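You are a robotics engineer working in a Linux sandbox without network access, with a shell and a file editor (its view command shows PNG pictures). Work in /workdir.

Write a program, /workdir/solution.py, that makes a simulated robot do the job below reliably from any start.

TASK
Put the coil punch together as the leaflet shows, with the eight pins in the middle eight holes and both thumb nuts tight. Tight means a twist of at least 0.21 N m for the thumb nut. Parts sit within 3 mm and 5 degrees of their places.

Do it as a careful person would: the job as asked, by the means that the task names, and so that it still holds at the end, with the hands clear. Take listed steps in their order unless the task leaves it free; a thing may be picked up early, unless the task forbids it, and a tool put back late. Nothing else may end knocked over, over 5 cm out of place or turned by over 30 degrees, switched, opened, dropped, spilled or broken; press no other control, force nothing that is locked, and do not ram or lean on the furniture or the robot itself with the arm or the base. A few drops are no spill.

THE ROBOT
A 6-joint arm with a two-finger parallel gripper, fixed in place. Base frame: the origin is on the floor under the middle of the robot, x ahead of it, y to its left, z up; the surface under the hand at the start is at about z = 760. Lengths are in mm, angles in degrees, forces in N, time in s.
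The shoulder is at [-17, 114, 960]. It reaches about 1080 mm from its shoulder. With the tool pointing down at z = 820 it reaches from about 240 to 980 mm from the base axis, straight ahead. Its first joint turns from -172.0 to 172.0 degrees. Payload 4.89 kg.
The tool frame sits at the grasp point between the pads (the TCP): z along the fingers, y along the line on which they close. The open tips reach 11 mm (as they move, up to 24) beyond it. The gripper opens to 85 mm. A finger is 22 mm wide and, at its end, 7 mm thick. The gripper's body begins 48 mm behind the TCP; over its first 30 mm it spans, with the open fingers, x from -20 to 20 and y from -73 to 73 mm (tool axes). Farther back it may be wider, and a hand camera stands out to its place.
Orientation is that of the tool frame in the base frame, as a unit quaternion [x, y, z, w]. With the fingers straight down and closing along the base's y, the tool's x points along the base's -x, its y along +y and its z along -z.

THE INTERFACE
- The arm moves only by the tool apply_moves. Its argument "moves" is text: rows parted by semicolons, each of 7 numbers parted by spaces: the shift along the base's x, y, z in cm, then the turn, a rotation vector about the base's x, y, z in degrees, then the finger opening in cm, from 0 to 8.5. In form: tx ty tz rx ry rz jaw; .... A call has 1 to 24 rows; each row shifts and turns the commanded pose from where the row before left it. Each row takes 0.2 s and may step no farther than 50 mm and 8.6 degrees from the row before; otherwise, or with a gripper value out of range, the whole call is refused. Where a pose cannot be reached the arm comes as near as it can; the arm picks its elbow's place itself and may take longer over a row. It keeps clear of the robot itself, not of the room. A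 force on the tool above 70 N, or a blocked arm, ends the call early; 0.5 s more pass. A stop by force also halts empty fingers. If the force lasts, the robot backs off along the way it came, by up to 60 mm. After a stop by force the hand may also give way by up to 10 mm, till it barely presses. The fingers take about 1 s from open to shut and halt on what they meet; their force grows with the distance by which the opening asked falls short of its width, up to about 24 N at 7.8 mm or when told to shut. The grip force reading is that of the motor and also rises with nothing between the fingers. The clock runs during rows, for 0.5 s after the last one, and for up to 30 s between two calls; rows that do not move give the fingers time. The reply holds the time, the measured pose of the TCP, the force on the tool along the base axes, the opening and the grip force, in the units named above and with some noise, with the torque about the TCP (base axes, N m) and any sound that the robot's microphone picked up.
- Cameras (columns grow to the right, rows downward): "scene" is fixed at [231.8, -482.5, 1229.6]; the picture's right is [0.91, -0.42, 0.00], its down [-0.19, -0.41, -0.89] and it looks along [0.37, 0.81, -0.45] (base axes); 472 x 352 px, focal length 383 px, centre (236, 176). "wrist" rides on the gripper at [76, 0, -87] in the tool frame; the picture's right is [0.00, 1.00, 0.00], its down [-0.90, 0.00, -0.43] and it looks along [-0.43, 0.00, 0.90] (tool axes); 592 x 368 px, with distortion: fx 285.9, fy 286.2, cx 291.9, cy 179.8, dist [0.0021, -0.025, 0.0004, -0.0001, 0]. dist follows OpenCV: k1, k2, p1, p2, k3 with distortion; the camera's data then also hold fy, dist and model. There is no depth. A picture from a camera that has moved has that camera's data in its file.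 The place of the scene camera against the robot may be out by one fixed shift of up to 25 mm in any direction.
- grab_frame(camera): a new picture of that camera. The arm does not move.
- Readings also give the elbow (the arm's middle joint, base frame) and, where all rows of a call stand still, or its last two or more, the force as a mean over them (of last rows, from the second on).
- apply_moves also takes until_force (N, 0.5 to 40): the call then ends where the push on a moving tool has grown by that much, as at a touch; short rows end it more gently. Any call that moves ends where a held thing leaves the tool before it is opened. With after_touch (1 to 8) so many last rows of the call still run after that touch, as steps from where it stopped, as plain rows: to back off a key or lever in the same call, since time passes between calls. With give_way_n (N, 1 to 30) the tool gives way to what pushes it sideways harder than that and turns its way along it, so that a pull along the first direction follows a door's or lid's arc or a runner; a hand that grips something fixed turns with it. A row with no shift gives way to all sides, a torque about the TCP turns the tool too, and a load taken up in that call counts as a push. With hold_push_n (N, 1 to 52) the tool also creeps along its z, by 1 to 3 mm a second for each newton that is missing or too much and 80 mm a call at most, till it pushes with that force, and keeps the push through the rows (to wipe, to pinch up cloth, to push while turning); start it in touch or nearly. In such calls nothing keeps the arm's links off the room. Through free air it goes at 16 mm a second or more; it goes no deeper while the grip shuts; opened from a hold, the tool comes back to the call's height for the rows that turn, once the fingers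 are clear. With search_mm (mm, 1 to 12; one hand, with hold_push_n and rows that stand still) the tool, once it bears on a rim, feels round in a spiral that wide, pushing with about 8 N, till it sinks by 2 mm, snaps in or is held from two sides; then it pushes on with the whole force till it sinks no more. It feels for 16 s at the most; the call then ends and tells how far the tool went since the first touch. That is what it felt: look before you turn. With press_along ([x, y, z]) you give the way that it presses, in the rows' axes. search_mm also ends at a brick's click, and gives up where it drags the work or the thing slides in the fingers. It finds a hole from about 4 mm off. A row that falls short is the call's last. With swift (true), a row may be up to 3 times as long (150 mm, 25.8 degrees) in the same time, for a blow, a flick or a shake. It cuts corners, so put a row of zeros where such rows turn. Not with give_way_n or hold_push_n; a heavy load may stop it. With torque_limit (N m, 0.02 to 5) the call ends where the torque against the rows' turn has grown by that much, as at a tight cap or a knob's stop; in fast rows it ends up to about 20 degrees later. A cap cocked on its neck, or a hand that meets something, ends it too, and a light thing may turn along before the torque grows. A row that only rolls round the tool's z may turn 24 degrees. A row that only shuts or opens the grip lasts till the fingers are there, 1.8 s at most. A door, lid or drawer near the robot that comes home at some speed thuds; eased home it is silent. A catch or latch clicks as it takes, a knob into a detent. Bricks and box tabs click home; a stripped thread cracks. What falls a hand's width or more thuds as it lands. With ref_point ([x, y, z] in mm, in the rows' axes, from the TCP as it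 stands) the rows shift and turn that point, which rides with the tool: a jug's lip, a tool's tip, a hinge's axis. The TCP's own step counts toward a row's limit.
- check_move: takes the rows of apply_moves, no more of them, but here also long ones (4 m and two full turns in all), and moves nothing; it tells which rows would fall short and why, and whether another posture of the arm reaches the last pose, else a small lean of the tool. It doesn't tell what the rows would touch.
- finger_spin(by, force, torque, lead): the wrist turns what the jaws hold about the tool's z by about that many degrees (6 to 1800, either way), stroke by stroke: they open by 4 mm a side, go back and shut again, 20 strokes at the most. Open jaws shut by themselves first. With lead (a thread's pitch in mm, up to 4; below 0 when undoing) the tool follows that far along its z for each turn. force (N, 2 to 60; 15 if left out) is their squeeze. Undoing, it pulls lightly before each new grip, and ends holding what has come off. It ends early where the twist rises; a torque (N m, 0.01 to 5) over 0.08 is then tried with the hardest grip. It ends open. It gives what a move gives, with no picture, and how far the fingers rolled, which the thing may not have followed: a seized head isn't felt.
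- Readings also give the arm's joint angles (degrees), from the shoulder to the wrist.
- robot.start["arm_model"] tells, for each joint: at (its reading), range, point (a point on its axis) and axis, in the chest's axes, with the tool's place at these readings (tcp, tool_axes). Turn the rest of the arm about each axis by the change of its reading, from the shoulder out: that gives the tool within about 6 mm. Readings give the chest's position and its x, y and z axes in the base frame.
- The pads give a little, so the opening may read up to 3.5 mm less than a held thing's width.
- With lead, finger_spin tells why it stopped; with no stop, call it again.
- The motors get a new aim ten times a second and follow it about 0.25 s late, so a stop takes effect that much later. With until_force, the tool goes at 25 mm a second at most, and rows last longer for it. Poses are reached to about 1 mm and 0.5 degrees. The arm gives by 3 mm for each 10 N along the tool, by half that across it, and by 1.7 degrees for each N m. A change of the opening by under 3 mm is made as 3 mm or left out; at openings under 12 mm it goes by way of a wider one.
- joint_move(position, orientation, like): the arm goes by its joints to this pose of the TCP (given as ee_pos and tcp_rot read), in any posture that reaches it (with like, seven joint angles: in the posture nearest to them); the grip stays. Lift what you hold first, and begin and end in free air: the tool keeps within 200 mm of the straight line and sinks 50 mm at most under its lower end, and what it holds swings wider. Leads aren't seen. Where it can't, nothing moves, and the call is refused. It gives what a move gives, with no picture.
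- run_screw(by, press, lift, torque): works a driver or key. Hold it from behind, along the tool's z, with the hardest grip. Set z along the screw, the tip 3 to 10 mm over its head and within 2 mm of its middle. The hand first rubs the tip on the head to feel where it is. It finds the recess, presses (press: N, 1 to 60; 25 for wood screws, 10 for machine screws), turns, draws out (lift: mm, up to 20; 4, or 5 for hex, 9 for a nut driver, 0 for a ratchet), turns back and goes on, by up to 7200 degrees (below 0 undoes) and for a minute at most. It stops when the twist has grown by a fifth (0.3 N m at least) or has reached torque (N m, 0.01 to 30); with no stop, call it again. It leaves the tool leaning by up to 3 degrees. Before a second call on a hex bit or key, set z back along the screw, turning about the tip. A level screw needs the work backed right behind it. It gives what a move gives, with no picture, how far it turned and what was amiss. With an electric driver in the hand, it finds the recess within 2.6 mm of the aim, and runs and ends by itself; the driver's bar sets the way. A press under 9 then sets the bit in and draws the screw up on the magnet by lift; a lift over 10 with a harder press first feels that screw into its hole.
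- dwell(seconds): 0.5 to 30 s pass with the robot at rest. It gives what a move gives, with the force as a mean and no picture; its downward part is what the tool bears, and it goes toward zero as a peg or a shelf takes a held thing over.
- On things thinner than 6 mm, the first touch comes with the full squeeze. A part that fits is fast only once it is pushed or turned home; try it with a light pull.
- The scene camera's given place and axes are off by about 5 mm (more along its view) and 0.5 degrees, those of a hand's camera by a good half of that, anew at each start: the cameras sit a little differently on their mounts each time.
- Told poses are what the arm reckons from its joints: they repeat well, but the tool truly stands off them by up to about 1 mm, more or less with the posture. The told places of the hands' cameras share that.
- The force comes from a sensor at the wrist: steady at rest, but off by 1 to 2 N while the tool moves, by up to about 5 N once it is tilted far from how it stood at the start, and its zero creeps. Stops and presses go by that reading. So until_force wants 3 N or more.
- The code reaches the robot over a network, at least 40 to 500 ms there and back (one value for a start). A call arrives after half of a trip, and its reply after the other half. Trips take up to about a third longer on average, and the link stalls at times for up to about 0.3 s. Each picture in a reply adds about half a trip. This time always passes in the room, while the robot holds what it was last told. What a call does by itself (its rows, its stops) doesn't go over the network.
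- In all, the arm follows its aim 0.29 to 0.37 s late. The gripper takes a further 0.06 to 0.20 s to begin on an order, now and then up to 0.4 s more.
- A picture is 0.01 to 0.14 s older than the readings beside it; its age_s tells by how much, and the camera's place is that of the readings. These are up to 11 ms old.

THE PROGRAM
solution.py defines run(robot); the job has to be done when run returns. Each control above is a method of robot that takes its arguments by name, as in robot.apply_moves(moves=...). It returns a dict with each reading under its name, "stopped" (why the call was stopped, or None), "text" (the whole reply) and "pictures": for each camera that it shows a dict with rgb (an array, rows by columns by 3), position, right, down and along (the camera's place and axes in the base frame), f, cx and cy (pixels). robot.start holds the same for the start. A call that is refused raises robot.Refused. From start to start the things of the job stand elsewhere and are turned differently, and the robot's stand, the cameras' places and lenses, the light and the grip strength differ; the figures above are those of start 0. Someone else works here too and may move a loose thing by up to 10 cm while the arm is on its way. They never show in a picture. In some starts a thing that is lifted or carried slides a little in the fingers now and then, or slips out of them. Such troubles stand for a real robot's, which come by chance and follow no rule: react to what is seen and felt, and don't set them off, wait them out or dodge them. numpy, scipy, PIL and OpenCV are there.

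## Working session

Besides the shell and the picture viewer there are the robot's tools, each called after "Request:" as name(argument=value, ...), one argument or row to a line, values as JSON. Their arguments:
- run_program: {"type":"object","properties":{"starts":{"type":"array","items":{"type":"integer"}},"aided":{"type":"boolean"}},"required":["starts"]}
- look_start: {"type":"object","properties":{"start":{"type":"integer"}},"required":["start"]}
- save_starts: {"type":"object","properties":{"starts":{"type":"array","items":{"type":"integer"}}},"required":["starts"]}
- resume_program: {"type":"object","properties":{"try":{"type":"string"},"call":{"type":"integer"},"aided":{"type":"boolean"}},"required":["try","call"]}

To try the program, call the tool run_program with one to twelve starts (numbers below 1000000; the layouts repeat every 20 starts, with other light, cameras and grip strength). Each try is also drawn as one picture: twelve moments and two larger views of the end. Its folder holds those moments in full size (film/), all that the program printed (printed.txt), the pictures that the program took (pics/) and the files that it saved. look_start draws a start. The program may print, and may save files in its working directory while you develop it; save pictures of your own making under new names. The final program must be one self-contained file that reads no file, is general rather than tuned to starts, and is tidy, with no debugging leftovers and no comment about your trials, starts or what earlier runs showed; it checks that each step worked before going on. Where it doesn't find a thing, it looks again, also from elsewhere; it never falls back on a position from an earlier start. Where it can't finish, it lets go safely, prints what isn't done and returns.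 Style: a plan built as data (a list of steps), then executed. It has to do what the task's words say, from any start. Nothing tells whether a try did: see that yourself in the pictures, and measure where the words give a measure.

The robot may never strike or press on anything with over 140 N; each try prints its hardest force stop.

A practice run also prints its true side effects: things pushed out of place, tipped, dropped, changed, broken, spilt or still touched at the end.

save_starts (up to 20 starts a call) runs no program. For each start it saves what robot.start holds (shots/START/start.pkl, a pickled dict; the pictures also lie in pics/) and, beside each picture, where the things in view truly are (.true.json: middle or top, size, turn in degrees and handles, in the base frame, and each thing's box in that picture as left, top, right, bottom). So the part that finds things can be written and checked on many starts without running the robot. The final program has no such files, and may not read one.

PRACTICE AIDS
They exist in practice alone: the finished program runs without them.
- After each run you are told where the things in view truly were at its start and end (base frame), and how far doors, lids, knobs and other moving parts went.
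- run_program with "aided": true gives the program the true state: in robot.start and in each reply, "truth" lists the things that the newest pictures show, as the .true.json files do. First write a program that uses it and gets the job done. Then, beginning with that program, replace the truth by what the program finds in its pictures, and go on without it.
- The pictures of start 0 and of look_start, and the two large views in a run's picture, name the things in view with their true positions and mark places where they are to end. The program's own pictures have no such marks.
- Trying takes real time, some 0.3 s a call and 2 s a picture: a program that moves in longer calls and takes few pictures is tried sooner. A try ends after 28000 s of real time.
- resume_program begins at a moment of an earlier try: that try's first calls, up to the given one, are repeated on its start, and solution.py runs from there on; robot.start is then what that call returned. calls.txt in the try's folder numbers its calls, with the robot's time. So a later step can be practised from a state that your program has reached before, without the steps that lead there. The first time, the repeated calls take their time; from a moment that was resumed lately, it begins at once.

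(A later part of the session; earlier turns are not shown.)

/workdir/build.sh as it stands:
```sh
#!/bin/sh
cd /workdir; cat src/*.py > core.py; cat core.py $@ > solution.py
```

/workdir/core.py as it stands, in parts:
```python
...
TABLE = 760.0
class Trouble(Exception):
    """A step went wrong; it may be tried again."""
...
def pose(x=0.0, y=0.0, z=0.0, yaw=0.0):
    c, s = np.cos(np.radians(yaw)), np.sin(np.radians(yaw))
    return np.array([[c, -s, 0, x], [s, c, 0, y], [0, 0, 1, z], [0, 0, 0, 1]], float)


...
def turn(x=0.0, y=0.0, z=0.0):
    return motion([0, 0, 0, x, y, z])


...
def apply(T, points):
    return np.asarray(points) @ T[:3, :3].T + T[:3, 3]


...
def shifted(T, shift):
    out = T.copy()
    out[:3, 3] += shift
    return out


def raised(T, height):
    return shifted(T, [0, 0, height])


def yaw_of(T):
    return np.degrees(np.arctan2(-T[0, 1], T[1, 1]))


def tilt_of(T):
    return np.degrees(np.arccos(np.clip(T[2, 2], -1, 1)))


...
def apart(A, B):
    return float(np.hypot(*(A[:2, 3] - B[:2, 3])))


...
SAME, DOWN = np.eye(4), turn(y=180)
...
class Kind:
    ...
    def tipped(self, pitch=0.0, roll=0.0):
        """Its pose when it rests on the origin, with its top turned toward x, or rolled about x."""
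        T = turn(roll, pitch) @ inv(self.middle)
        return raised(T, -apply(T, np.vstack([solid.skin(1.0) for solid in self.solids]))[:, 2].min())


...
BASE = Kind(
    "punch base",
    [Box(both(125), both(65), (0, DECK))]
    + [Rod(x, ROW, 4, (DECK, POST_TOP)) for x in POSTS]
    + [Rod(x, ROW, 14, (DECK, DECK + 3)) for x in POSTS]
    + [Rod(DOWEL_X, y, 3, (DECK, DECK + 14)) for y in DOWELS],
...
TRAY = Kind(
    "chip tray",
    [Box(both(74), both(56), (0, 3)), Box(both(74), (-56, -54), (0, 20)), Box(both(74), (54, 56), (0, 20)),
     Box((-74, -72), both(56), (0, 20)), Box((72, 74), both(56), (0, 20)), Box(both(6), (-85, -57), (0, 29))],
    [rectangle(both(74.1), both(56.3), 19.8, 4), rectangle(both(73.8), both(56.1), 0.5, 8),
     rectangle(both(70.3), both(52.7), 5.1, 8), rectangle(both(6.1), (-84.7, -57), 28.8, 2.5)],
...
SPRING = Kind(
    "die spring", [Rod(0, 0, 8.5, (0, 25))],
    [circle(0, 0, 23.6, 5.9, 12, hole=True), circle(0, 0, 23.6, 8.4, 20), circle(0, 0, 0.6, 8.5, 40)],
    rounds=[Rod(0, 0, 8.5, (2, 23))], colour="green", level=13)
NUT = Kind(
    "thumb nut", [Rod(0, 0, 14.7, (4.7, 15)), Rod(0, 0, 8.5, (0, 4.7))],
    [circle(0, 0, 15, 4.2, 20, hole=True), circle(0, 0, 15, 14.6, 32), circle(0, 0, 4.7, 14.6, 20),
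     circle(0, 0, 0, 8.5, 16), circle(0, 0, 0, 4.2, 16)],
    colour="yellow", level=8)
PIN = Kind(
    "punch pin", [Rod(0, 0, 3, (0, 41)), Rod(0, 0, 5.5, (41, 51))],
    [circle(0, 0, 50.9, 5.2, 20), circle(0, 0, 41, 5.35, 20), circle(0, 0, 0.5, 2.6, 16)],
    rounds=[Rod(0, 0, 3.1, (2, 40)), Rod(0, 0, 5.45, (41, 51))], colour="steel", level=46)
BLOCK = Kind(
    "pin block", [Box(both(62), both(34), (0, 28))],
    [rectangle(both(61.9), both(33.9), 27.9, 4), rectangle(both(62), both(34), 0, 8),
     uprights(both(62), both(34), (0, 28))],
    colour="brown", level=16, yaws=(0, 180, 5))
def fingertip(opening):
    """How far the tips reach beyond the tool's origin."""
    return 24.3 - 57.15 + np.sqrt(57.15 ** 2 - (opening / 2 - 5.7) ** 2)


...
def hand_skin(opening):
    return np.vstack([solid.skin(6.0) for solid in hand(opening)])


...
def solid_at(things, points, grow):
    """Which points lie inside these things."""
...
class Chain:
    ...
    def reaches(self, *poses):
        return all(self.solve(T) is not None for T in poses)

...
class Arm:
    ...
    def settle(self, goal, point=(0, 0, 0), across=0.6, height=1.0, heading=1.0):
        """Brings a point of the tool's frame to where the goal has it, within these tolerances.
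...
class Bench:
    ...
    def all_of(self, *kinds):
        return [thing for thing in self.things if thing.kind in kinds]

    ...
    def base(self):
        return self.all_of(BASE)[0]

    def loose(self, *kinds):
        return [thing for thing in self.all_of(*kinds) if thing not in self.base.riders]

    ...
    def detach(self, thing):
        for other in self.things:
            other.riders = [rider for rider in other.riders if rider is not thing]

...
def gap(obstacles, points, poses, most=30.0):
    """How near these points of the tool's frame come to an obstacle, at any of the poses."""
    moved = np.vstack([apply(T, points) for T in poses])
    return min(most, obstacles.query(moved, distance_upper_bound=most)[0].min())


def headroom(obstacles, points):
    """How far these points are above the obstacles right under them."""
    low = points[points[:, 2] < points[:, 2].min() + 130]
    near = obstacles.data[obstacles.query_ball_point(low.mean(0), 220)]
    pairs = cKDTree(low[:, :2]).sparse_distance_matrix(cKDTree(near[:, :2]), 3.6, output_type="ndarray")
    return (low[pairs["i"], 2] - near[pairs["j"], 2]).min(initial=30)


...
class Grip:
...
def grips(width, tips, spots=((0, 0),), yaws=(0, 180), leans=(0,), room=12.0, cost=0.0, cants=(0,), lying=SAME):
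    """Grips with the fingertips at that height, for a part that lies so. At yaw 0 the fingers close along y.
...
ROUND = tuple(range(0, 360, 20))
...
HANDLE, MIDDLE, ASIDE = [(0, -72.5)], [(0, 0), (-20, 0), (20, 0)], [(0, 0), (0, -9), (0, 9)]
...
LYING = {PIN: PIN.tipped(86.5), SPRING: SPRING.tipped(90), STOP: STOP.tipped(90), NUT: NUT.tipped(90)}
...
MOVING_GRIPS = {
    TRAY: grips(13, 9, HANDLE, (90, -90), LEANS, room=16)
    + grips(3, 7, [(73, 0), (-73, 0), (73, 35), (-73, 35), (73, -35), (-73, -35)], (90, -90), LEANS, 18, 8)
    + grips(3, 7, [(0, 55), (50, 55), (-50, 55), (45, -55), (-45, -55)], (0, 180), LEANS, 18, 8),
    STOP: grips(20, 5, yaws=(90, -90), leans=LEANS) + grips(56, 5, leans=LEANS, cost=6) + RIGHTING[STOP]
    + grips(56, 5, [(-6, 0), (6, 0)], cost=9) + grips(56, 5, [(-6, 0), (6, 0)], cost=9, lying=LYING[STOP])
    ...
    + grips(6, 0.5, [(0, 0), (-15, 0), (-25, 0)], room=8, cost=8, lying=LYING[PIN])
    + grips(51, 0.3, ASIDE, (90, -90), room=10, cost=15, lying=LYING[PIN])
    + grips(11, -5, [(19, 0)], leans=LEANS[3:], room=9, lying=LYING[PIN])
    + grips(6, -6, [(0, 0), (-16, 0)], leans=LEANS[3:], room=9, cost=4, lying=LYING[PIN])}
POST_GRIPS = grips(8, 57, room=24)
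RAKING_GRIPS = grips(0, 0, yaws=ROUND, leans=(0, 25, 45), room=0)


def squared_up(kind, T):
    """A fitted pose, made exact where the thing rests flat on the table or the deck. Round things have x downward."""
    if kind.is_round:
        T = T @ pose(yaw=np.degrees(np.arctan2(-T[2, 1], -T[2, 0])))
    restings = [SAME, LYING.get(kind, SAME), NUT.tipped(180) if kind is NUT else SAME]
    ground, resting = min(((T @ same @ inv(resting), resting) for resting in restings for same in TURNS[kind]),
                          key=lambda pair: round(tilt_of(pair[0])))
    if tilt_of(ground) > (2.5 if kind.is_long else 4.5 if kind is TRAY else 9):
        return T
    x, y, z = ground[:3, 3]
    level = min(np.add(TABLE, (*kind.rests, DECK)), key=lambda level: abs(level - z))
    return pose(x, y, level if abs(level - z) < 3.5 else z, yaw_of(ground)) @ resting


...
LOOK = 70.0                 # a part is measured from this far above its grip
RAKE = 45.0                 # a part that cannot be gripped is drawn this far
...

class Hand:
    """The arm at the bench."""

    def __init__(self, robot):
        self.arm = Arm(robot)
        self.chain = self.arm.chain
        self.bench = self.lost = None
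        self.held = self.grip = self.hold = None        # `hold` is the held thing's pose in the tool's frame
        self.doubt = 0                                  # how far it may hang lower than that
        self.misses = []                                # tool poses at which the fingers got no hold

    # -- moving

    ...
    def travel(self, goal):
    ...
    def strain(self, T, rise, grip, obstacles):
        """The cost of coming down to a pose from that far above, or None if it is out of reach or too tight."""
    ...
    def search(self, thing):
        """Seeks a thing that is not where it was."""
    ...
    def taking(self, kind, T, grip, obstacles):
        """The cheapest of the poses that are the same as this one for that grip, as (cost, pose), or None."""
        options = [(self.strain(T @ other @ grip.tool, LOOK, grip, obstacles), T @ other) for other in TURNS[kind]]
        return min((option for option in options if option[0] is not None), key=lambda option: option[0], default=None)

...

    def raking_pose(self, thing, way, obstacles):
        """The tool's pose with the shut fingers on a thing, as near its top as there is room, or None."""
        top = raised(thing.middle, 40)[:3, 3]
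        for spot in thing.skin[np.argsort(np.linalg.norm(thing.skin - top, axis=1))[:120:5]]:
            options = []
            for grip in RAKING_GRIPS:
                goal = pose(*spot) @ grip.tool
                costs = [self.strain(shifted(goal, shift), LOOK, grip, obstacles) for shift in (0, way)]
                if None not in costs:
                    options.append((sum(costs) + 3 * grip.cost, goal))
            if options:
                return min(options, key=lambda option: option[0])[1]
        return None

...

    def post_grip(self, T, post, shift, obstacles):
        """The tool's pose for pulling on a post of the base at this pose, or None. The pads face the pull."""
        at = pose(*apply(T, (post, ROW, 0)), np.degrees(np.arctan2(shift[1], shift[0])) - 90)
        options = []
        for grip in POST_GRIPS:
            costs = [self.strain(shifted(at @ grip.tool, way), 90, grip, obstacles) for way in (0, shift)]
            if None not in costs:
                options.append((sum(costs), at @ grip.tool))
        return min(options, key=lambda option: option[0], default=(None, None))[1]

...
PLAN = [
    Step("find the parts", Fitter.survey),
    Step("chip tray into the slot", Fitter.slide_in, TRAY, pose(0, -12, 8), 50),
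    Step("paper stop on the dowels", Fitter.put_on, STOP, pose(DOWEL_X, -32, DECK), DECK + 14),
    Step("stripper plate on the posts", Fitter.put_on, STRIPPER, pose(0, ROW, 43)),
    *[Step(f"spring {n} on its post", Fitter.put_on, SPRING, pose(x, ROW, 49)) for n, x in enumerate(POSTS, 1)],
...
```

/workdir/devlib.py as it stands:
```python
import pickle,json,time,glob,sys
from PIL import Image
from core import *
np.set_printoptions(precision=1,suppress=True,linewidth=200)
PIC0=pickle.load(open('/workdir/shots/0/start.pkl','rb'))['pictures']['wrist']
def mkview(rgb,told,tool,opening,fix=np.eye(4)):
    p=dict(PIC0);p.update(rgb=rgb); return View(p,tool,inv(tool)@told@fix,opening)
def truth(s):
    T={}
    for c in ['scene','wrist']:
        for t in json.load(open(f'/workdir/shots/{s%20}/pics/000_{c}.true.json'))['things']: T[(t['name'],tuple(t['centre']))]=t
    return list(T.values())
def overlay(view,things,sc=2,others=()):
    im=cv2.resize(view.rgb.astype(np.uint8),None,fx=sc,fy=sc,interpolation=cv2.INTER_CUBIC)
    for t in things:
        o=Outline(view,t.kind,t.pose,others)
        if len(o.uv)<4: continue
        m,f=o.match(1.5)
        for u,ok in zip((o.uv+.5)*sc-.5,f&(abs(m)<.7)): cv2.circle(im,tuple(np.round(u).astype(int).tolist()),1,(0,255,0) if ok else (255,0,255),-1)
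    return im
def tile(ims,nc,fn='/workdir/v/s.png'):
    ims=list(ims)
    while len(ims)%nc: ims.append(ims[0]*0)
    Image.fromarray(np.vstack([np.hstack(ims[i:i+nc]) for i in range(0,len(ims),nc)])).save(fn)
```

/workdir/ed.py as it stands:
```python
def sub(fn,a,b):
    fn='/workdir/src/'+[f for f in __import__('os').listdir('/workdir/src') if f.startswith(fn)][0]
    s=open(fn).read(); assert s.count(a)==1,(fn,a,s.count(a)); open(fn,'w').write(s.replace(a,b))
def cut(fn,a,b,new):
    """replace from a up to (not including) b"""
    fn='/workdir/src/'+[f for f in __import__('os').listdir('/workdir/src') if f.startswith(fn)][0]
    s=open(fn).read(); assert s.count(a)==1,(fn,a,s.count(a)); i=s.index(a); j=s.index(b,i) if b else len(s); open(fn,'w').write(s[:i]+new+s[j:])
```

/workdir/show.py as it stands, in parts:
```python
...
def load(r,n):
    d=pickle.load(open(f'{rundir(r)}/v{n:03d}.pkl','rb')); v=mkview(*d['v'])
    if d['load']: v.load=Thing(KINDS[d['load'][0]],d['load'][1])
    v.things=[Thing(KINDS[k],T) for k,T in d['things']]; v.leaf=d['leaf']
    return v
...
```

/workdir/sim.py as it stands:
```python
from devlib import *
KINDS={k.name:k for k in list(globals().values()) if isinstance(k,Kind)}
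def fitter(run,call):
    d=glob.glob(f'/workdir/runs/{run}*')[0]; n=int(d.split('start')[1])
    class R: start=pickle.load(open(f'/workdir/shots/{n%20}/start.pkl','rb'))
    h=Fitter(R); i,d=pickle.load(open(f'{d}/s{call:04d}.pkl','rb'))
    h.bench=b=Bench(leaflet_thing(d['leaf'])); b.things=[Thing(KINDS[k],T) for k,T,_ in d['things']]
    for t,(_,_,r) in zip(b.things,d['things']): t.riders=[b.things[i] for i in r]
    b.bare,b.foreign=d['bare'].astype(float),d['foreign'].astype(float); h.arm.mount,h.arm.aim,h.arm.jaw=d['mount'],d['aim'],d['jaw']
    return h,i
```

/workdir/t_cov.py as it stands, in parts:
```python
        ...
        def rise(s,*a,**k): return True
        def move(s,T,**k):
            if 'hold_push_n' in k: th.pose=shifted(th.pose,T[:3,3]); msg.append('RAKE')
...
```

View /workdir/v/s.png

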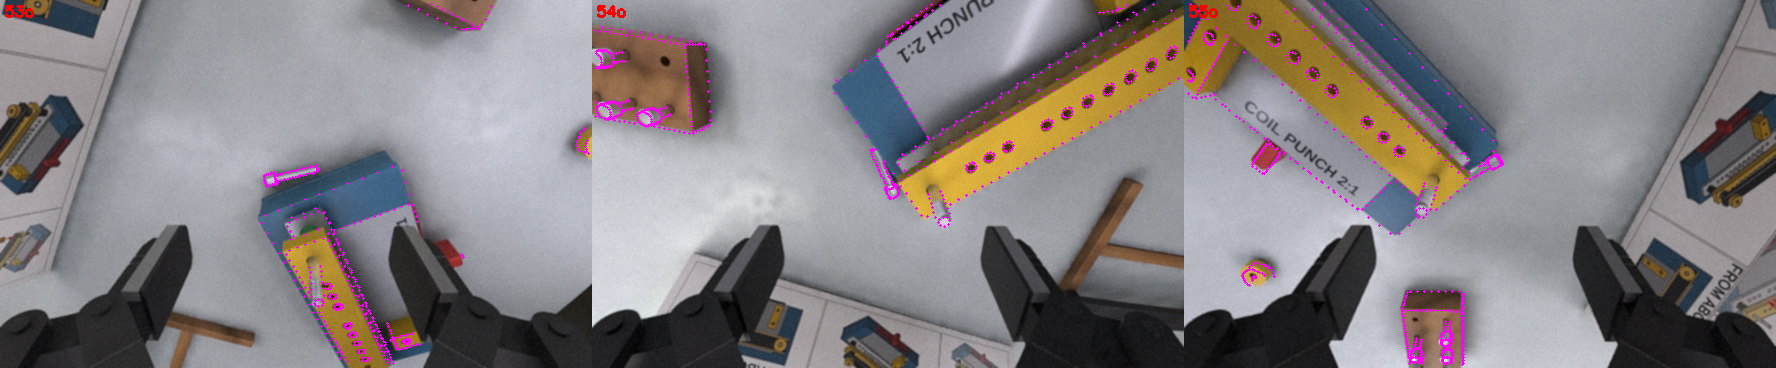

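```bash
cd /workdir && cat t_cov.py | head -40; sed -n '/^class Kind/,/^# ---------------------------------------------------------------- the parts/p' src/b_shapes.py | grep -v '^$' | sed -n '10,70p'; grep -n "^PIN = \|^SPRING = \|^NUT = " -A2 src/b_shapes.py | cut -c1-130
```

```text
from sim import *
import collections
rng=np.random.default_rng(int(sys.argv[2]) if sys.argv[2:] else 0)
REST={TRAY:[SAME],STOP:[SAME,STOP.tipped(90)],STRIPPER:[SAME],CARRIER:[SAME,SAME,CARRIER.tipped(roll=90)],BAR:[SAME,BAR.tipped(roll=90),BAR.tipped(roll=-90)],SPRING:[SAME,SPRING.tipped(90),SPRING.tipped(90)],NUT:[SAME,NUT.tipped(180),NUT.tipped(180)],PIN:[PIN.tipped(86.5)]}
def states(run):
    out={}
    for f in sorted(glob.glob(f'/workdir/runs/{run}/s*.pkl')):
        i,d=pickle.load(open(f,'rb'))
        if d and i<len(PLAN) and i not in out and not d['held']: out[i]=int(f[-8:-4])
    return out
def drop(kind,T,things):
    T=T.copy(); T[2,3]+=0
    others=[t for t in things if apart(t.pose,T)<t.kind.radius+kind.radius+60]
    z=150
    sk=apply(T,kind.skin)
    while z>0 and not solid_at(others,sk+(0,0,z-1),0).any(): z-=1
    if z>0:
        s=sk+(0,0,z); touch=s[solid_at(others,s-(0,0,1.5),0)]
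        c=(raised(T,z)@kind.middle)[:2,3]
        if len(touch)<2 or np.linalg.norm(touch[:,:2].mean(0)-c)>(22 if kind.radius<50 else 15) or np.ptp(touch[:,:2],axis=0).max()<6: return None
    return raised(T,z)
def trial(run,i,call):
    f,_=fitter(run,call); b=f.bench; st=PLAN[i]; msg=[]
    th=min(b.loose(st.kind),key=lambda p:apart(p.pose,b.base.pose@st.seat)); b.detach(th)
    room=b.room([])
    for _ in range(200):
        s=rng.uniform(); p=th.pose[:2,3]*s+(b.base.pose@st.seat)[:2,3]*(1-s)+rng.normal(size=2)*(30 if st.kind.radius>20 else 55)
        T=drop(st.kind,pose(*p,TABLE,rng.uniform(0,360) if st.kind.radius<50 else yaw_of(th.pose)*s+(1-s)*yaw_of(b.base.pose)+rng.normal()*20)@REST[st.kind][rng.integers(len(REST[st.kind]))],[t for t in b.things if t is not th])
        if T is not None and room(apply(T,st.kind.skin)).min()>0: break
    else: return
    th.pose=squared_up(st.kind,T); T0=th.pose
    b.things=[t for t in b.things if t is th or t.kind is not st.kind or t in b.base.riders or st.kind is not PIN or True]
    def approach(t,g):
        W=t.pose@g.tool; msg.append('l%.0f w%.0f'%(180-tilt_of(W),g.width)); f.t=t; return True
    def sd(p):
        msg.append('->t%.0f'%tilt_of(p))
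        if f.t.kind is PIN and p[2,3]>TABLE+NEST_DROP: p=raised(p,-NEST_DROP)
        if f.t.kind.is_long and tilt_of(p)>30: p=pose(*p[:2,3],TABLE,yaw_of(p))
        f.t.pose=squared_up(f.t.kind,raised(p,0 if tilt_of(p)<5 else TABLE-apply(p,f.t.kind.skin)[:,2].min()))
    class A:
    glints: list = field(default_factory=list)      # patches on it that look like a steel pin
    yaws: tuple = (0,)                              # headings to try, as arguments of arange
    rests: tuple = (0,)                             # heights above the table at which it may lie
    @cached_property
    def samples(self):
        return np.vstack(self.edges)
    @cached_property
    def skin(self):
        return np.vstack([solid.skin(5.0) for solid in self.solids])
    @cached_property
    def footprint(self):
        return np.unique(np.round(self.skin * [1, 1, 0] / 8) * 8, axis=0)
    @cached_property
    def radius(self):
        return float(np.hypot(*self.skin[:, :2].T).max())
    @cached_property
    def middle(self):
        return pose(z=self.skin[:, 2].max() / 2)
    @property
    def is_round(self):
        return len(self.yaws) == 1
    @property
    def is_long(self):
        return self.radius > 100
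    def seen_from(self, eye):
        return np.vstack([self.samples] + [rod.flanks(eye) for rod in self.rounds])
    def tipped(self, pitch=0.0, roll=0.0):
        """Its pose when it rests on the origin, with its top turned toward x, or rolled about x."""
        T = turn(roll, pitch) @ inv(self.middle)
        return raised(T, -apply(T, np.vstack([solid.skin(1.0) for solid in self.solids]))[:, 2].min())
@dataclass(eq=False)
class Thing:
    kind: Kind
    pose: np.ndarray
    riders: list = field(default_factory=list)      # things that sit in or on it
    def move_to(self, T):
        for rider in self.riders:
            rider.move_to(T @ inv(self.pose) @ rider.pose)
        self.pose = T
    def riders_at(self, T):
        return [Thing(rider.kind, T @ inv(self.pose) @ rider.pose) for rider in self.riders]
    @property
    def skin(self):
        return apply(self.pose, self.kind.skin)
    @property
    def middle(self):
        return self.pose @ self.kind.middle
    def covers(self, xy, grow=0.0):
        near = np.linalg.norm(xy - self.pose[:2, 3], axis=-1) < self.kind.radius + 2 * grow + 60
        near[near] = under(self.pose, self.kind.solids, xy[near], grow)
        return near
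    def is_at(self, T, distance, angle):
        return np.linalg.norm((self.pose - T)[:3, 3]) < distance and angle_between(self.pose, T) < angle
# ---------------------------------------------------------------- the parts
247:SPRING = Kind(
248-    "die spring", [Rod(0, 0, 8.5, (0, 25))],
249-    [circle(0, 0, 23.6, 5.9, 12, hole=True), circle(0, 0, 23.6, 8.4, 20), circle(0, 0, 0.6, 8.5, 40)],
--
252:NUT = Kind(
253-    "thumb nut", [Rod(0, 0, 14.7, (4.7, 15)), Rod(0, 0, 8.5, (0, 4.7))],
254-    [circle(0, 0, 15, 4.2, 20, hole=True), circle(0, 0, 15, 14.6, 32), circle(0, 0, 4.7, 14.6, 20),
--
258:PIN = Kind(
259-    "punch pin", [Rod(0, 0, 3, (0, 41)), Rod(0, 0, 5.5, (41, 51))],
260-    [circle(0, 0, 50.9, 5.2, 20), circle(0, 0, 41, 5.35, 20), circle(0, 0, 0.5, 2.6, 16)],
```

```bash
cd /workdir && cp -r src /tmp/src_061 && python - <<'E'
from ed import *
sub('f','RAKING_GRIPS = grips(0, 0, yaws=ROUND, leans=(0, 25, 45), room=0)','''# The shut fingers, with their lowest edge at the origin.
RAKING_GRIPS = [Grip(pose(yaw=yaw) @ DOWN @ turn(y=lean) @ pose(11 * bool(lean), 0, -fingertip(0)), 0, 0, lean / 2)
                for yaw, lean in product(ROUND, (0, 10, 25, 45))]''')
sub('f','POST_GRIPS = grips(8, 57, room=24)\n','POST_GRIPS = grips(8, 57, room=24)\n\n')
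sub('f','''    + grips(51, 0.3, ASIDE, (90, -90), room=10, cost=15, lying=LYING[PIN])
''','''    + grips(51, 0.3, ASIDE, (90, -90), room=10, cost=15, lying=LYING[PIN])
    + grips(51, 0, [(0, 0), (0, -5), (0, 5)], (90, -90), (-10, 10), room=10, cost=20, lying=LYING[PIN])
''')
cut('g','    def raking_pose(','    def post_grip(','''    def best_rake(self, options, way, obstacles):
        """The cheapest of these (tool pose, grip) options from which the hand can go that way, or None."""
        best = (np.inf, None)
        for T, grip in options:
            first = self.strain(T, LOOK, grip, obstacles) if grip.cost < best[0] else None
            last = first and self.strain(shifted(T, way), LOOK, grip, obstacles)
            if last and first + last + grip.cost < best[0]:
                best = (first + last + grip.cost, T)
        return best[1]

    def plan_rake(self, thing):
        """The way to rake a thing, and the tool's pose at first: behind it if there is room, or else on it."""
        skin, middle, obstacles = thing.skin, thing.middle[:3, 3], self.bench.obstacles(without=[thing])
        beside = cKDTree(obstacles.data[obstacles.data[:, 2] > skin[:, 2].min() + 2.5])

        def room(way):
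            return np.array([gap(beside, skin, [pose(*way * share)]) for share in (0, 0.2, 0.5, 1)])

        def merit(way):
            in_vain = sum(np.linalg.norm(spot - middle) < 12 and way @ old > 0.7 * RAKE ** 2 for spot, old in self.rakes)
            return room(way).sum() - 0.3 * abs(np.hypot(*(middle + way)[:2]) - 680) - 100 * in_vain

        ways = sorted((pose(yaw=heading)[:3, 0] * RAKE for heading in ROUND), key=merit, reverse=True)
        for way in ways[:11] if thing.kind.is_round else ():
            if room(way).min() > min(room(way)[0], 4) - 1:
                goal = self.best_rake(poses_behind(thing, way), way, obstacles)
                if goal is not None:
                    return way, goal
        for spot in skin[np.argsort(np.linalg.norm(skin - middle - (0, 0, 40), axis=1))[:120:5]]:
            goal = self.best_rake([(pose(*spot) @ grip.tool, grip) for grip in RAKING_GRIPS], ways[0], obstacles)
            if goal is not None:
                return ways[0], raised(goal, -6)
        raise Trouble(f"there is no grip for the {thing.kind.name}")

    def rake(self, thing):
        """Moves a thing that no grip fits toward open ground, with the shut fingers."""
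        self.lost = thing
        if any(thing in other.riders for other in self.bench.things):
            raise Trouble(f"there is no grip for the {thing.kind.name}")
        way, goal = self.plan_rake(thing)
        self.rakes.append((thing.middle[:3, 3], way))
        self.travel(raised(goal, LOOK))
        self.arm.grip(0)
        self.arm.settle(raised(goal, 35))
        if self.arm.rise(-19, step=3, until_force=4) and self.arm.rise(-16, step=1, until_force=4):
            self.arm.move(shifted(self.arm.aim, way), step=3, until_force=10)
        else:
            self.arm.move(shifted(self.arm.aim, way), step=3, hold_push_n=6, press_along=[0, 0, -1])
        self.arm.move(raised(self.arm.pose, LOOK), step=20)
        self.search(thing)

''')
sub('g','''class Hand:
''','''def poses_behind(thing, way):
    """The (tool pose, grip) options just behind a small thing, from which the shut fingers would push it that way."""
    skin, ahead = thing.skin, way / np.linalg.norm(way)
    tree, fingers = cKDTree(skin), hand_skin(0)[hand_skin(0)[:, 2] > -20]
    for aside, grip in product((0, -5, 5, -10, 10), RAKING_GRIPS):
        spot = thing.middle[:3, 3] + aside * np.cross(ahead, (0, 0, 1))
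        T = pose(*spot[:2], skin[:, 2].min() + 1.5) @ grip.tool
        x, y, z = apply(inv(T), skin).T
        if ((abs(x) < 8) & (abs(y) < 5) & (z < fingertip(0) - 2.5)).any():
            while gap(tree, fingers, [T], 6) < 5:
                T = shifted(T, -3 * ahead)
            yield T, grip


class Hand:
''')
sub('g','''        self.misses = []                                # tool poses at which the fingers got no hold
''','''        self.misses = []                                # tool poses at which the fingers got no hold
        self.rakes = []                                 # from where things have been raked, and which way
''')
E
./build.sh dev_log.py; awk 'length>120' src/*.py; cat sim.py | head -30; sed -n '41,70p' t_cov.py
```

```text
            in_vain = sum(np.linalg.norm(spot - middle) < 12 and way @ old > 0.7 * RAKE ** 2 for spot, old in self.rakes)
from devlib import *
KINDS={k.name:k for k in list(globals().values()) if isinstance(k,Kind)}
def fitter(run,call):
    d=glob.glob(f'/workdir/runs/{run}*')[0]; n=int(d.split('start')[1])
    class R: start=pickle.load(open(f'/workdir/shots/{n%20}/start.pkl','rb'))
    h=Fitter(R); i,d=pickle.load(open(f'{d}/s{call:04d}.pkl','rb'))
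    h.bench=b=Bench(leaflet_thing(d['leaf'])); b.things=[Thing(KINDS[k],T) for k,T,_ in d['things']]
    for t,(_,_,r) in zip(b.things,d['things']): t.riders=[b.things[i] for i in r]
    b.bare,b.foreign=d['bare'].astype(float),d['foreign'].astype(float); h.arm.mount,h.arm.aim,h.arm.jaw=d['mount'],d['aim'],d['jaw']
    return h,i
        jaw=0; pose=aim=SAME
        def grip(s,*a): pass
        def rise(s,*a,**k): return True
        def move(s,T,**k):
            if 'hold_push_n' in k: th.pose=shifted(th.pose,T[:3,3]); msg.append('RAKE')
    f.approach=approach; f.take=lambda *a:0; f.lift=lambda *a:0; f.set_down=sd; f.arm=A(); f.travel=lambda g:0; f.search=lambda t:0
    loose=b.loose; b.loose=lambda *k:[th]
    t=time.time()
    try:
        f.fetch(st); res='ok'
    except Trouble as e: res='FAIL '+str(e)
    rel=inv(b.base.pose)@T0@st.kind.middle
    print(run,st.kind.name,res,'at',(T0@st.kind.middle)[:3,3].round(),'base',rel[:2,3].round(),'t%.0f'%tilt_of(T0),'; '.join(msg),'%.0fs'%(time.time()-t),flush=True)
runs=[d.split('/')[-1] for d in sorted(glob.glob('/workdir/runs/03[1-38]*')) if len(glob.glob(d+'/s*.pkl'))>12]
for n in range(int(sys.argv[1])):
    run=runs[rng.integers(len(runs))]; S=states(run); S.pop(0,0); S.pop(1,0)
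    i=list(S)[rng.integers(len(S))]
    trial(run,i,S[i])
```

```bash
cd /workdir && python - <<'E'
from ed import *
sub('g','''            in_vain = sum(np.linalg.norm(spot - middle) < 12 and way @ old > 0.7 * RAKE ** 2 for spot, old in self.rakes)
            return room(way).sum() - 0.3 * abs(np.hypot(*(middle + way)[:2]) - 680) - 100 * in_vain
''','''            tried = sum(np.linalg.norm(spot - middle) < 12 and way @ old > 0.7 * RAKE ** 2 for spot, old in self.rakes)
            return room(way).sum() - 0.3 * abs(np.hypot(*(middle + way)[:2]) - 680) - 100 * tried
''')
E
./build.sh dev_log.py; cat > t_rk.py <<'E'
from sim import *
import collections
rng=np.random.default_rng(int(sys.argv[2]))
def states(run):
    out={}
    for f in sorted(glob.glob(f'/workdir/runs/{run}/s*.pkl')):
        i,d=pickle.load(open(f,'rb'))
        if d and i<len(PLAN) and i not in out and not d['held']: out[i]=int(f[-8:-4])
    return out
runs=[d.split('/')[-1] for d in sorted(glob.glob('/workdir/runs/05[579]*')) if len(glob.glob(d+'/s*.pkl'))>17]
REST={SPRING:[SAME,SPRING.tipped(90),SPRING.tipped(90)],NUT:[SAME,NUT.tipped(180),NUT.tipped(180)],PIN:[PIN.tipped(86.5)]}
tot=collections.Counter()
for n in range(int(sys.argv[1])):
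    run=runs[rng.integers(len(runs))]; S=states(run); i=int(rng.choice([4,5,7,9,11,13,14,16,17])); kind=PLAN[i].kind
    f,_=fitter(run,S[i]); b=f.bench
    th=min(b.loose(kind),key=lambda p:apart(p.pose,b.base.pose)); b.detach(th)
    obs=b.obstacles(without=[th]); room=b.room([]); base=cKDTree(np.vstack([t.skin for t in b.things if t.kind in (BASE,BLOCK,TRAY) and t is not th]))
    while 1:
        T=b.base.pose@pose(rng.uniform(-330,330),rng.uniform(-250,250),0,rng.uniform(0,360))@REST[kind][rng.integers(len(REST[kind]))]
        sk=apply(T,kind.skin); g=obs.query(sk)[0].min()
        if 1.5<g<10 and base.query(sk)[0].min()<10 and not solid_at([t for t in b.things if t is not th],sk,0).any() and room(sk).min()>0: break
    th.pose=squared_up(kind,T); msg=[]; t=time.time(); rel=inv(b.base.pose)@th.middle
    for k in range(5):
        gs=[g for g in MOVING_GRIPS[kind] if f.taking(kind,th.pose,g,obs)]
        if gs: msg.append('grip%d'%gs[0].width); break
        try: way,goal=f.plan_rake(th)
        except Trouble: msg.append('NONE'); break
        top=gap(cKDTree(th.skin),hand_skin(0),[goal])<4.5
        msg.append('%s l%.0f'%('top' if top else 'push',180-tilt_of(goal)))
        f.rakes.append((th.middle[:3,3],way)); th.pose=shifted(th.pose,way*.8)
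    tot[kind.name,msg[0].split()[0][:4],len(msg)]+=1
    if len(msg)>1 or msg[0]=='NONE': print(run[4:],i,kind.name,rel[:2,3].round(),'y%.0f t%.0f gap %.0f'%(yaw_of(rel),tilt_of(T),g),msg,'%.0fs'%(time.time()-t),flush=True)
print(sorted(tot.items()))
E
(OMP_NUM_THREADS=1 timeout 500 python t_rk.py 70 0 > /tmp/rk0.txt 2>&1 &); OMP_NUM_THREADS=1 timeout 500 python t_rk.py 70 1; sleep 20; cat /tmp/rk0.txt
```

```text
start126 5 die spring [-52.  82.] y164 t90 gap 7 ['push l0', 'grip25'] 63s
start132 14 punch pin [-65. -74.] y-9 t87 gap 3 ['NONE'] 72s
start112 4 die spring [114.  78.] y12 t0 gap 4 ['push l0', 'grip18'] 108s
start118 9 punch pin [-33. -80.] y-11 t87 gap 2 ['top l10', 'grip11'] 50s
start108 14 punch pin [ 97. -84.] y-145 t86 gap 3 ['push l0', 'grip11'] 50s
start114 17 thumb nut [145.  66.] y19 t0 gap 5 ['top l0', 'grip30'] 59s
start112 16 thumb nut [-133.   86.] y178 t180 gap 8 ['push l10', 'top l10', 'push l10', 'top l10', 'top l0'] 191s
start127 5 die spring [-91. -85.] y-20 t90 gap 8 ['push l0', 'grip25'] 60s
start120 11 punch pin [152.  33.] y-8 t86 gap 2 ['push l25', 'push l0', 'grip51'] 56s
start116 16 thumb nut [-141.   11.] y-9 t180 gap 2 ['top l45', 'grip30'] 81s
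start109 16 thumb nut [-108.   83.] y172 t180 gap 4 ['push l45', 'grip30'] 72s
```

```bash
cd /workdir && cat > t_rp.py <<'E'
from sim import *
import cProfile,pstats
f,_=fitter('061_start147',343); b=f.bench
th=[t for t in b.all_of(PIN) if tilt_of(t.pose)>50][0]; obs=b.obstacles(without=[th])
t=time.time(); print([(g.width,g.cost) for g in MOVING_GRIPS[PIN] if f.taking(PIN,th.pose,g,obs)],time.time()-t)
pr=cProfile.Profile(); pr.enable(); way,goal=f.plan_rake(th); pr.disable()
print(inv(b.base.pose)[:3,:3]@way,(inv(b.base.pose)@goal@pose(z=fingertip(0)))[:3,3],180-tilt_of(goal),(inv(b.base.pose)@th.middle)[:3,3])
pstats.Stats(pr).sort_stats('cumtime').print_stats(9)
E
OMP_NUM_THREADS=1 python t_rp.py | grep -v '^$' | cut -c1-130
```

```text
[] 1.7340507507324219Traceback (most recent call last):
  File "/workdir/t_rp.py", line 6, in <module>
    pr=cProfile.Profile(); pr.enable(); way,goal=f.plan_rake(th); pr.disable()
                                                 ~~~~~~~~~~~^^^^
  File "/workdir/core.py", line 1937, in plan_rake
    raise Trouble(f"there is no grip for the {thing.kind.name}")
core.Trouble: there is no grip for the punch pin
```

```bash
cd /workdir && cat > t_rp.py <<'E'
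from sim import *
f,_=fitter('061_start147',343); b=f.bench; B=inv(b.base.pose)
th=[t for t in b.all_of(PIN) if tilt_of(t.pose)>50][0]; obs=b.obstacles(without=[th])
print(apply(B@th.pose,[(0,0,0),(0,0,51)]))
q=apply(B,np.c_[b.foreign,np.full(len(b.foreign),TABLE)]); print('foreign near',((abs(q[:,0]-140)<60)&(abs(q[:,1])<100)).sum())
def why(T,op):
    sk=apply(T,hand_skin(round(op))); d,i=obs.query(sk); k=d.argmin()
    return 'reach %d low %.1f gap %.1f head %.1f obs %s hand %s'%(f.chain.reaches(T,raised(T,LOOK)),sk[:,2].min()-TABLE,d[k],headroom(obs,sk),apply(B,obs.data[i[k]]).round(),hand_skin(round(op))[k].round())
for g in MOVING_GRIPS[PIN]:
    if g.width==51:
        T=th.pose@g.tool; print((B@T@pose(z=fingertip(51)))[:3,3].round(),(B@T)[:3,2].round(2),why(T,g.opening),f.strain(T,LOOK,g,obs))
E
OMP_NUM_THREADS=1 python t_rp.py | grep -v '^$' | cut -c1-150; grep -n "^BASE = " -A6 src/b_shapes.py | cut -c1-140
```

```text
[[132.5   1.5   3.5]
 [141.3  51.7   6.6]]
foreign near 0
[137.  27.   1.] [-0. -0. -1.] reach 1 low 2.4 gap 0.5 head -37.1 obs [125. -25.  40.] hand [ -3.  52. -19.] None
[137.  27.   1.] [-0. -0. -1.] reach 1 low 2.4 gap 0.5 head -37.1 obs [125. -25.  40.] hand [  3. -52. -19.] None
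[146.  25.   1.] [-0. -0. -1.] reach 1 low 2.4 gap 1.1 head -37.1 obs [ 94.  25. 100.] hand [-50.   9. -78.] None
[146.  25.   1.] [-0. -0. -1.] reach 1 low 2.4 gap 0.6 head -37.1 obs [ 94.  25. 100.] hand [ 51.  -9. -78.] None
[128.  28.   1.] [-0. -0. -1.] reach 1 low 2.4 gap 0.7 head -37.1 obs [120.  -5.  40.] hand [ -3.  34. -19.] None
[128.  28.   1.] [-0. -0. -1.] reach 1 low 2.4 gap 0.6 head -37.1 obs [ 94.  25. 100.] hand [ 33.  -9. -78.] None
[136.  27.   3.] [-0.2  0.  -1. ] reach 1 low 2.2 gap 1.0 head -34.4 obs [125. -10.   5.] hand [-6. 38. 19.] None
[138.  26.   3.] [ 0.2 -0.  -1. ] reach 1 low 2.2 gap 0.5 head -58.2 obs [94. 25. 95.] hand [-26.   9. -78.] None
[138.  26.   3.] [ 0.2 -0.  -1. ] reach 1 low 2.2 gap 0.5 head -58.2 obs [115.   0.  40.] hand [ 11. -30. -19.] None
[136.  27.   3.] [-0.2  0.  -1. ] reach 1 low 2.2 gap 1.0 head -34.4 obs [125. -10.   5.] hand [  6. -38.  19.] None
[141.  26.   3.] [-0.2  0.  -1. ] reach 1 low 2.2 gap 0.7 head -33.5 obs [102.  24. 110.] hand [-56.   9. -78.] None
[143.  26.   3.] [ 0.2 -0.  -1. ] reach 1 low 2.2 gap 0.8 head -37.3 obs [120.  -5.  40.] hand [-11.  34. -19.] None
[143.  26.   3.] [ 0.2 -0.  -1. ] reach 1 low 2.2 gap 0.7 head -37.3 obs [45. 23. 86.] hand [ 80. -20. -78.] None
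[141.  26.   3.] [-0.2  0.  -1. ] reach 1 low 2.2 gap 0.7 head -33.5 obs [102.  24. 110.] hand [ 57.  -9. -78.] None
[131.  28.   3.] [-0.2  0.  -1. ] reach 1 low 2.2 gap 0.7 head -35.4 obs [125. -10.  35.] hand [ -6.  38. -11.] None
[133.  27.   3.] [ 0.2 -0.  -1. ] reach 1 low 2.2 gap 0.4 head -58.2 obs [110.   0.  40.] hand [-11.  30. -19.] None
[133.  27.   3.] [ 0.2 -0.  -1. ] reach 1 low 2.2 gap 0.4 head -58.2 obs [110.   0.  40.] hand [ 11. -30. -19.] None
[131.  28.   3.] [-0.2  0.  -1. ] reach 1 low 2.2 gap 0.7 head -35.4 obs [125. -10.  35.] hand [  6. -38. -11.] None
195:BASE = Kind(
196-    "punch base",
197-    [Box(both(125), both(65), (0, DECK))]
198-    + [Rod(x, ROW, 4, (DECK, POST_TOP)) for x in POSTS]
199-    + [Rod(x, ROW, 14, (DECK, DECK + 3)) for x in POSTS]
200-    + [Rod(DOWEL_X, y, 3, (DECK, DECK + 14)) for y in DOWELS],
201-    [rectangle(both(85), (-64.6, 47.5), DECK), rectangle(both(124.7), both(64.7), DECK - 1, 12)]
```

```bash
cd /workdir && python - <<'E'
from ed import *
cut('f','# The shut fingers, with their lowest','\n\ndef squared_up','''# The shut fingers, with a point of their end face at the origin. At 11 mm from its middle lies its lowest edge.
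RAKING_GRIPS = [Grip(pose(yaw=yaw) @ DOWN @ turn(y=lean) @ pose(off, 0, -fingertip(0)), 0, 0, lean / 2 + abs(off - 4))
                for lean, off, yaw in product((0, 12, 25, 45), (0, 6, -6, 11), ROUND)]
''')
cut('g','def poses_behind(','class Hand:','''def poses_behind(thing, way):
    """The (tool pose, grip) options just behind a small thing, from which the shut fingers would push it that way."""
    skin, ahead = thing.skin, way / np.linalg.norm(way)
    tree, fingers = cKDTree(skin), hand_skin(0)[hand_skin(0)[:, 2] > -20]
    for grip in RAKING_GRIPS:
        T = pose(*thing.middle[:2, 3], skin[:, 2].min() + 1.5 - apply(grip.tool, fingers)[:, 2].min()) @ grip.tool
        x, y, z = apply(inv(T), skin).T
        if ((abs(x) < 8) & (abs(y) < 5) & (z < fingertip(0) - 2.5)).any():
            while gap(tree, fingers, [T], 6) < 5:
                T = shifted(T, -3 * ahead)
            yield T, grip


def poses_upon(thing, spot):
    """The (tool pose, grip) options in which the shut fingers bear on that spot, well above what the thing lies on."""
    options = [(pose(*spot) @ grip.tool, grip) for grip in RAKING_GRIPS]
    floor = thing.skin[:, 2].min()
    return [(T, grip) for T, grip in options if apply(T, (-11, 0, fingertip(0)))[2] > floor + 4.5]


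''')
cut('g','    def best_rake(','    def plan_rake(','''    def best_rake(self, options, way, obstacles):
        """The cheapest of these (tool pose, grip) options from which the hand can go that way, or None."""
        found = []
        for T, grip in options:
            ends = [T, shifted(T, way)]
            if len(found) < 8 and gap(obstacles, hand_skin(0), [shifted(T, way / 2), *ends], 3) > 2:
                costs = [self.strain(end, LOOK, grip, obstacles) for end in ends]
                found += [(sum(costs) + grip.cost, T)] if None not in costs else []
        return min(found, key=lambda option: option[0], default=(None, None))[1]

''')
sub('g','self.best_rake([(pose(*spot) @ grip.tool, grip) for grip in RAKING_GRIPS], ways[0], obstacles)','self.best_rake(poses_upon(thing, spot), ways[0], obstacles)')
E
./build.sh dev_log.py; awk 'length>120' src/*.py; cat > t_rp.py <<'E'
from sim import *
import cProfile,pstats
f,_=fitter('061_start147',343); b=f.bench
th=[t for t in b.all_of(PIN) if tilt_of(t.pose)>50][0]; obs=b.obstacles(without=[th])
pr=cProfile.Profile(); pr.enable(); way,goal=f.plan_rake(th); pr.disable()
print(inv(b.base.pose)[:3,:3]@way,(inv(b.base.pose)@goal@pose(z=fingertip(0)))[:3,3],180-tilt_of(goal),(inv(b.base.pose)@goal)[:3,0],(inv(b.base.pose)@th.middle)[:3,3])
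pstats.Stats(pr).sort_stats('cumtime').print_stats(7)
E
OMP_NUM_THREADS=1 python t_rp.py | grep -v '^$' | cut -c1-130
```

```text
[ 41.3 -17.8  -0. ] [142.   46.1   5.5] 25.0 [-0.9  0.1  0.4] [136.9  26.6   5. ]
         1722791 function calls in 16.259 seconds
   Ordered by: cumulative time
   List reduced from 183 to 7 due to restriction <7>
   ncalls  tottime  percall  cumtime  percall filename:lineno(function)
        1    0.011    0.011   16.259   16.259 /workdir/core.py:1921(plan_rake)
       13    0.028    0.002   16.193    1.246 /workdir/core.py:1911(best_rake)
    28597   13.251    0.000   15.224    0.001 /workdir/core.py:1305(gap)
     2124    0.179    0.000    4.201    0.002 /workdir/core.py:1481(poses_behind)
    44276    0.963    0.000    0.971    0.000 /workdir/core.py:54(apply)
       58    0.004    0.000    0.806    0.014 /workdir/core.py:1555(strain)
```

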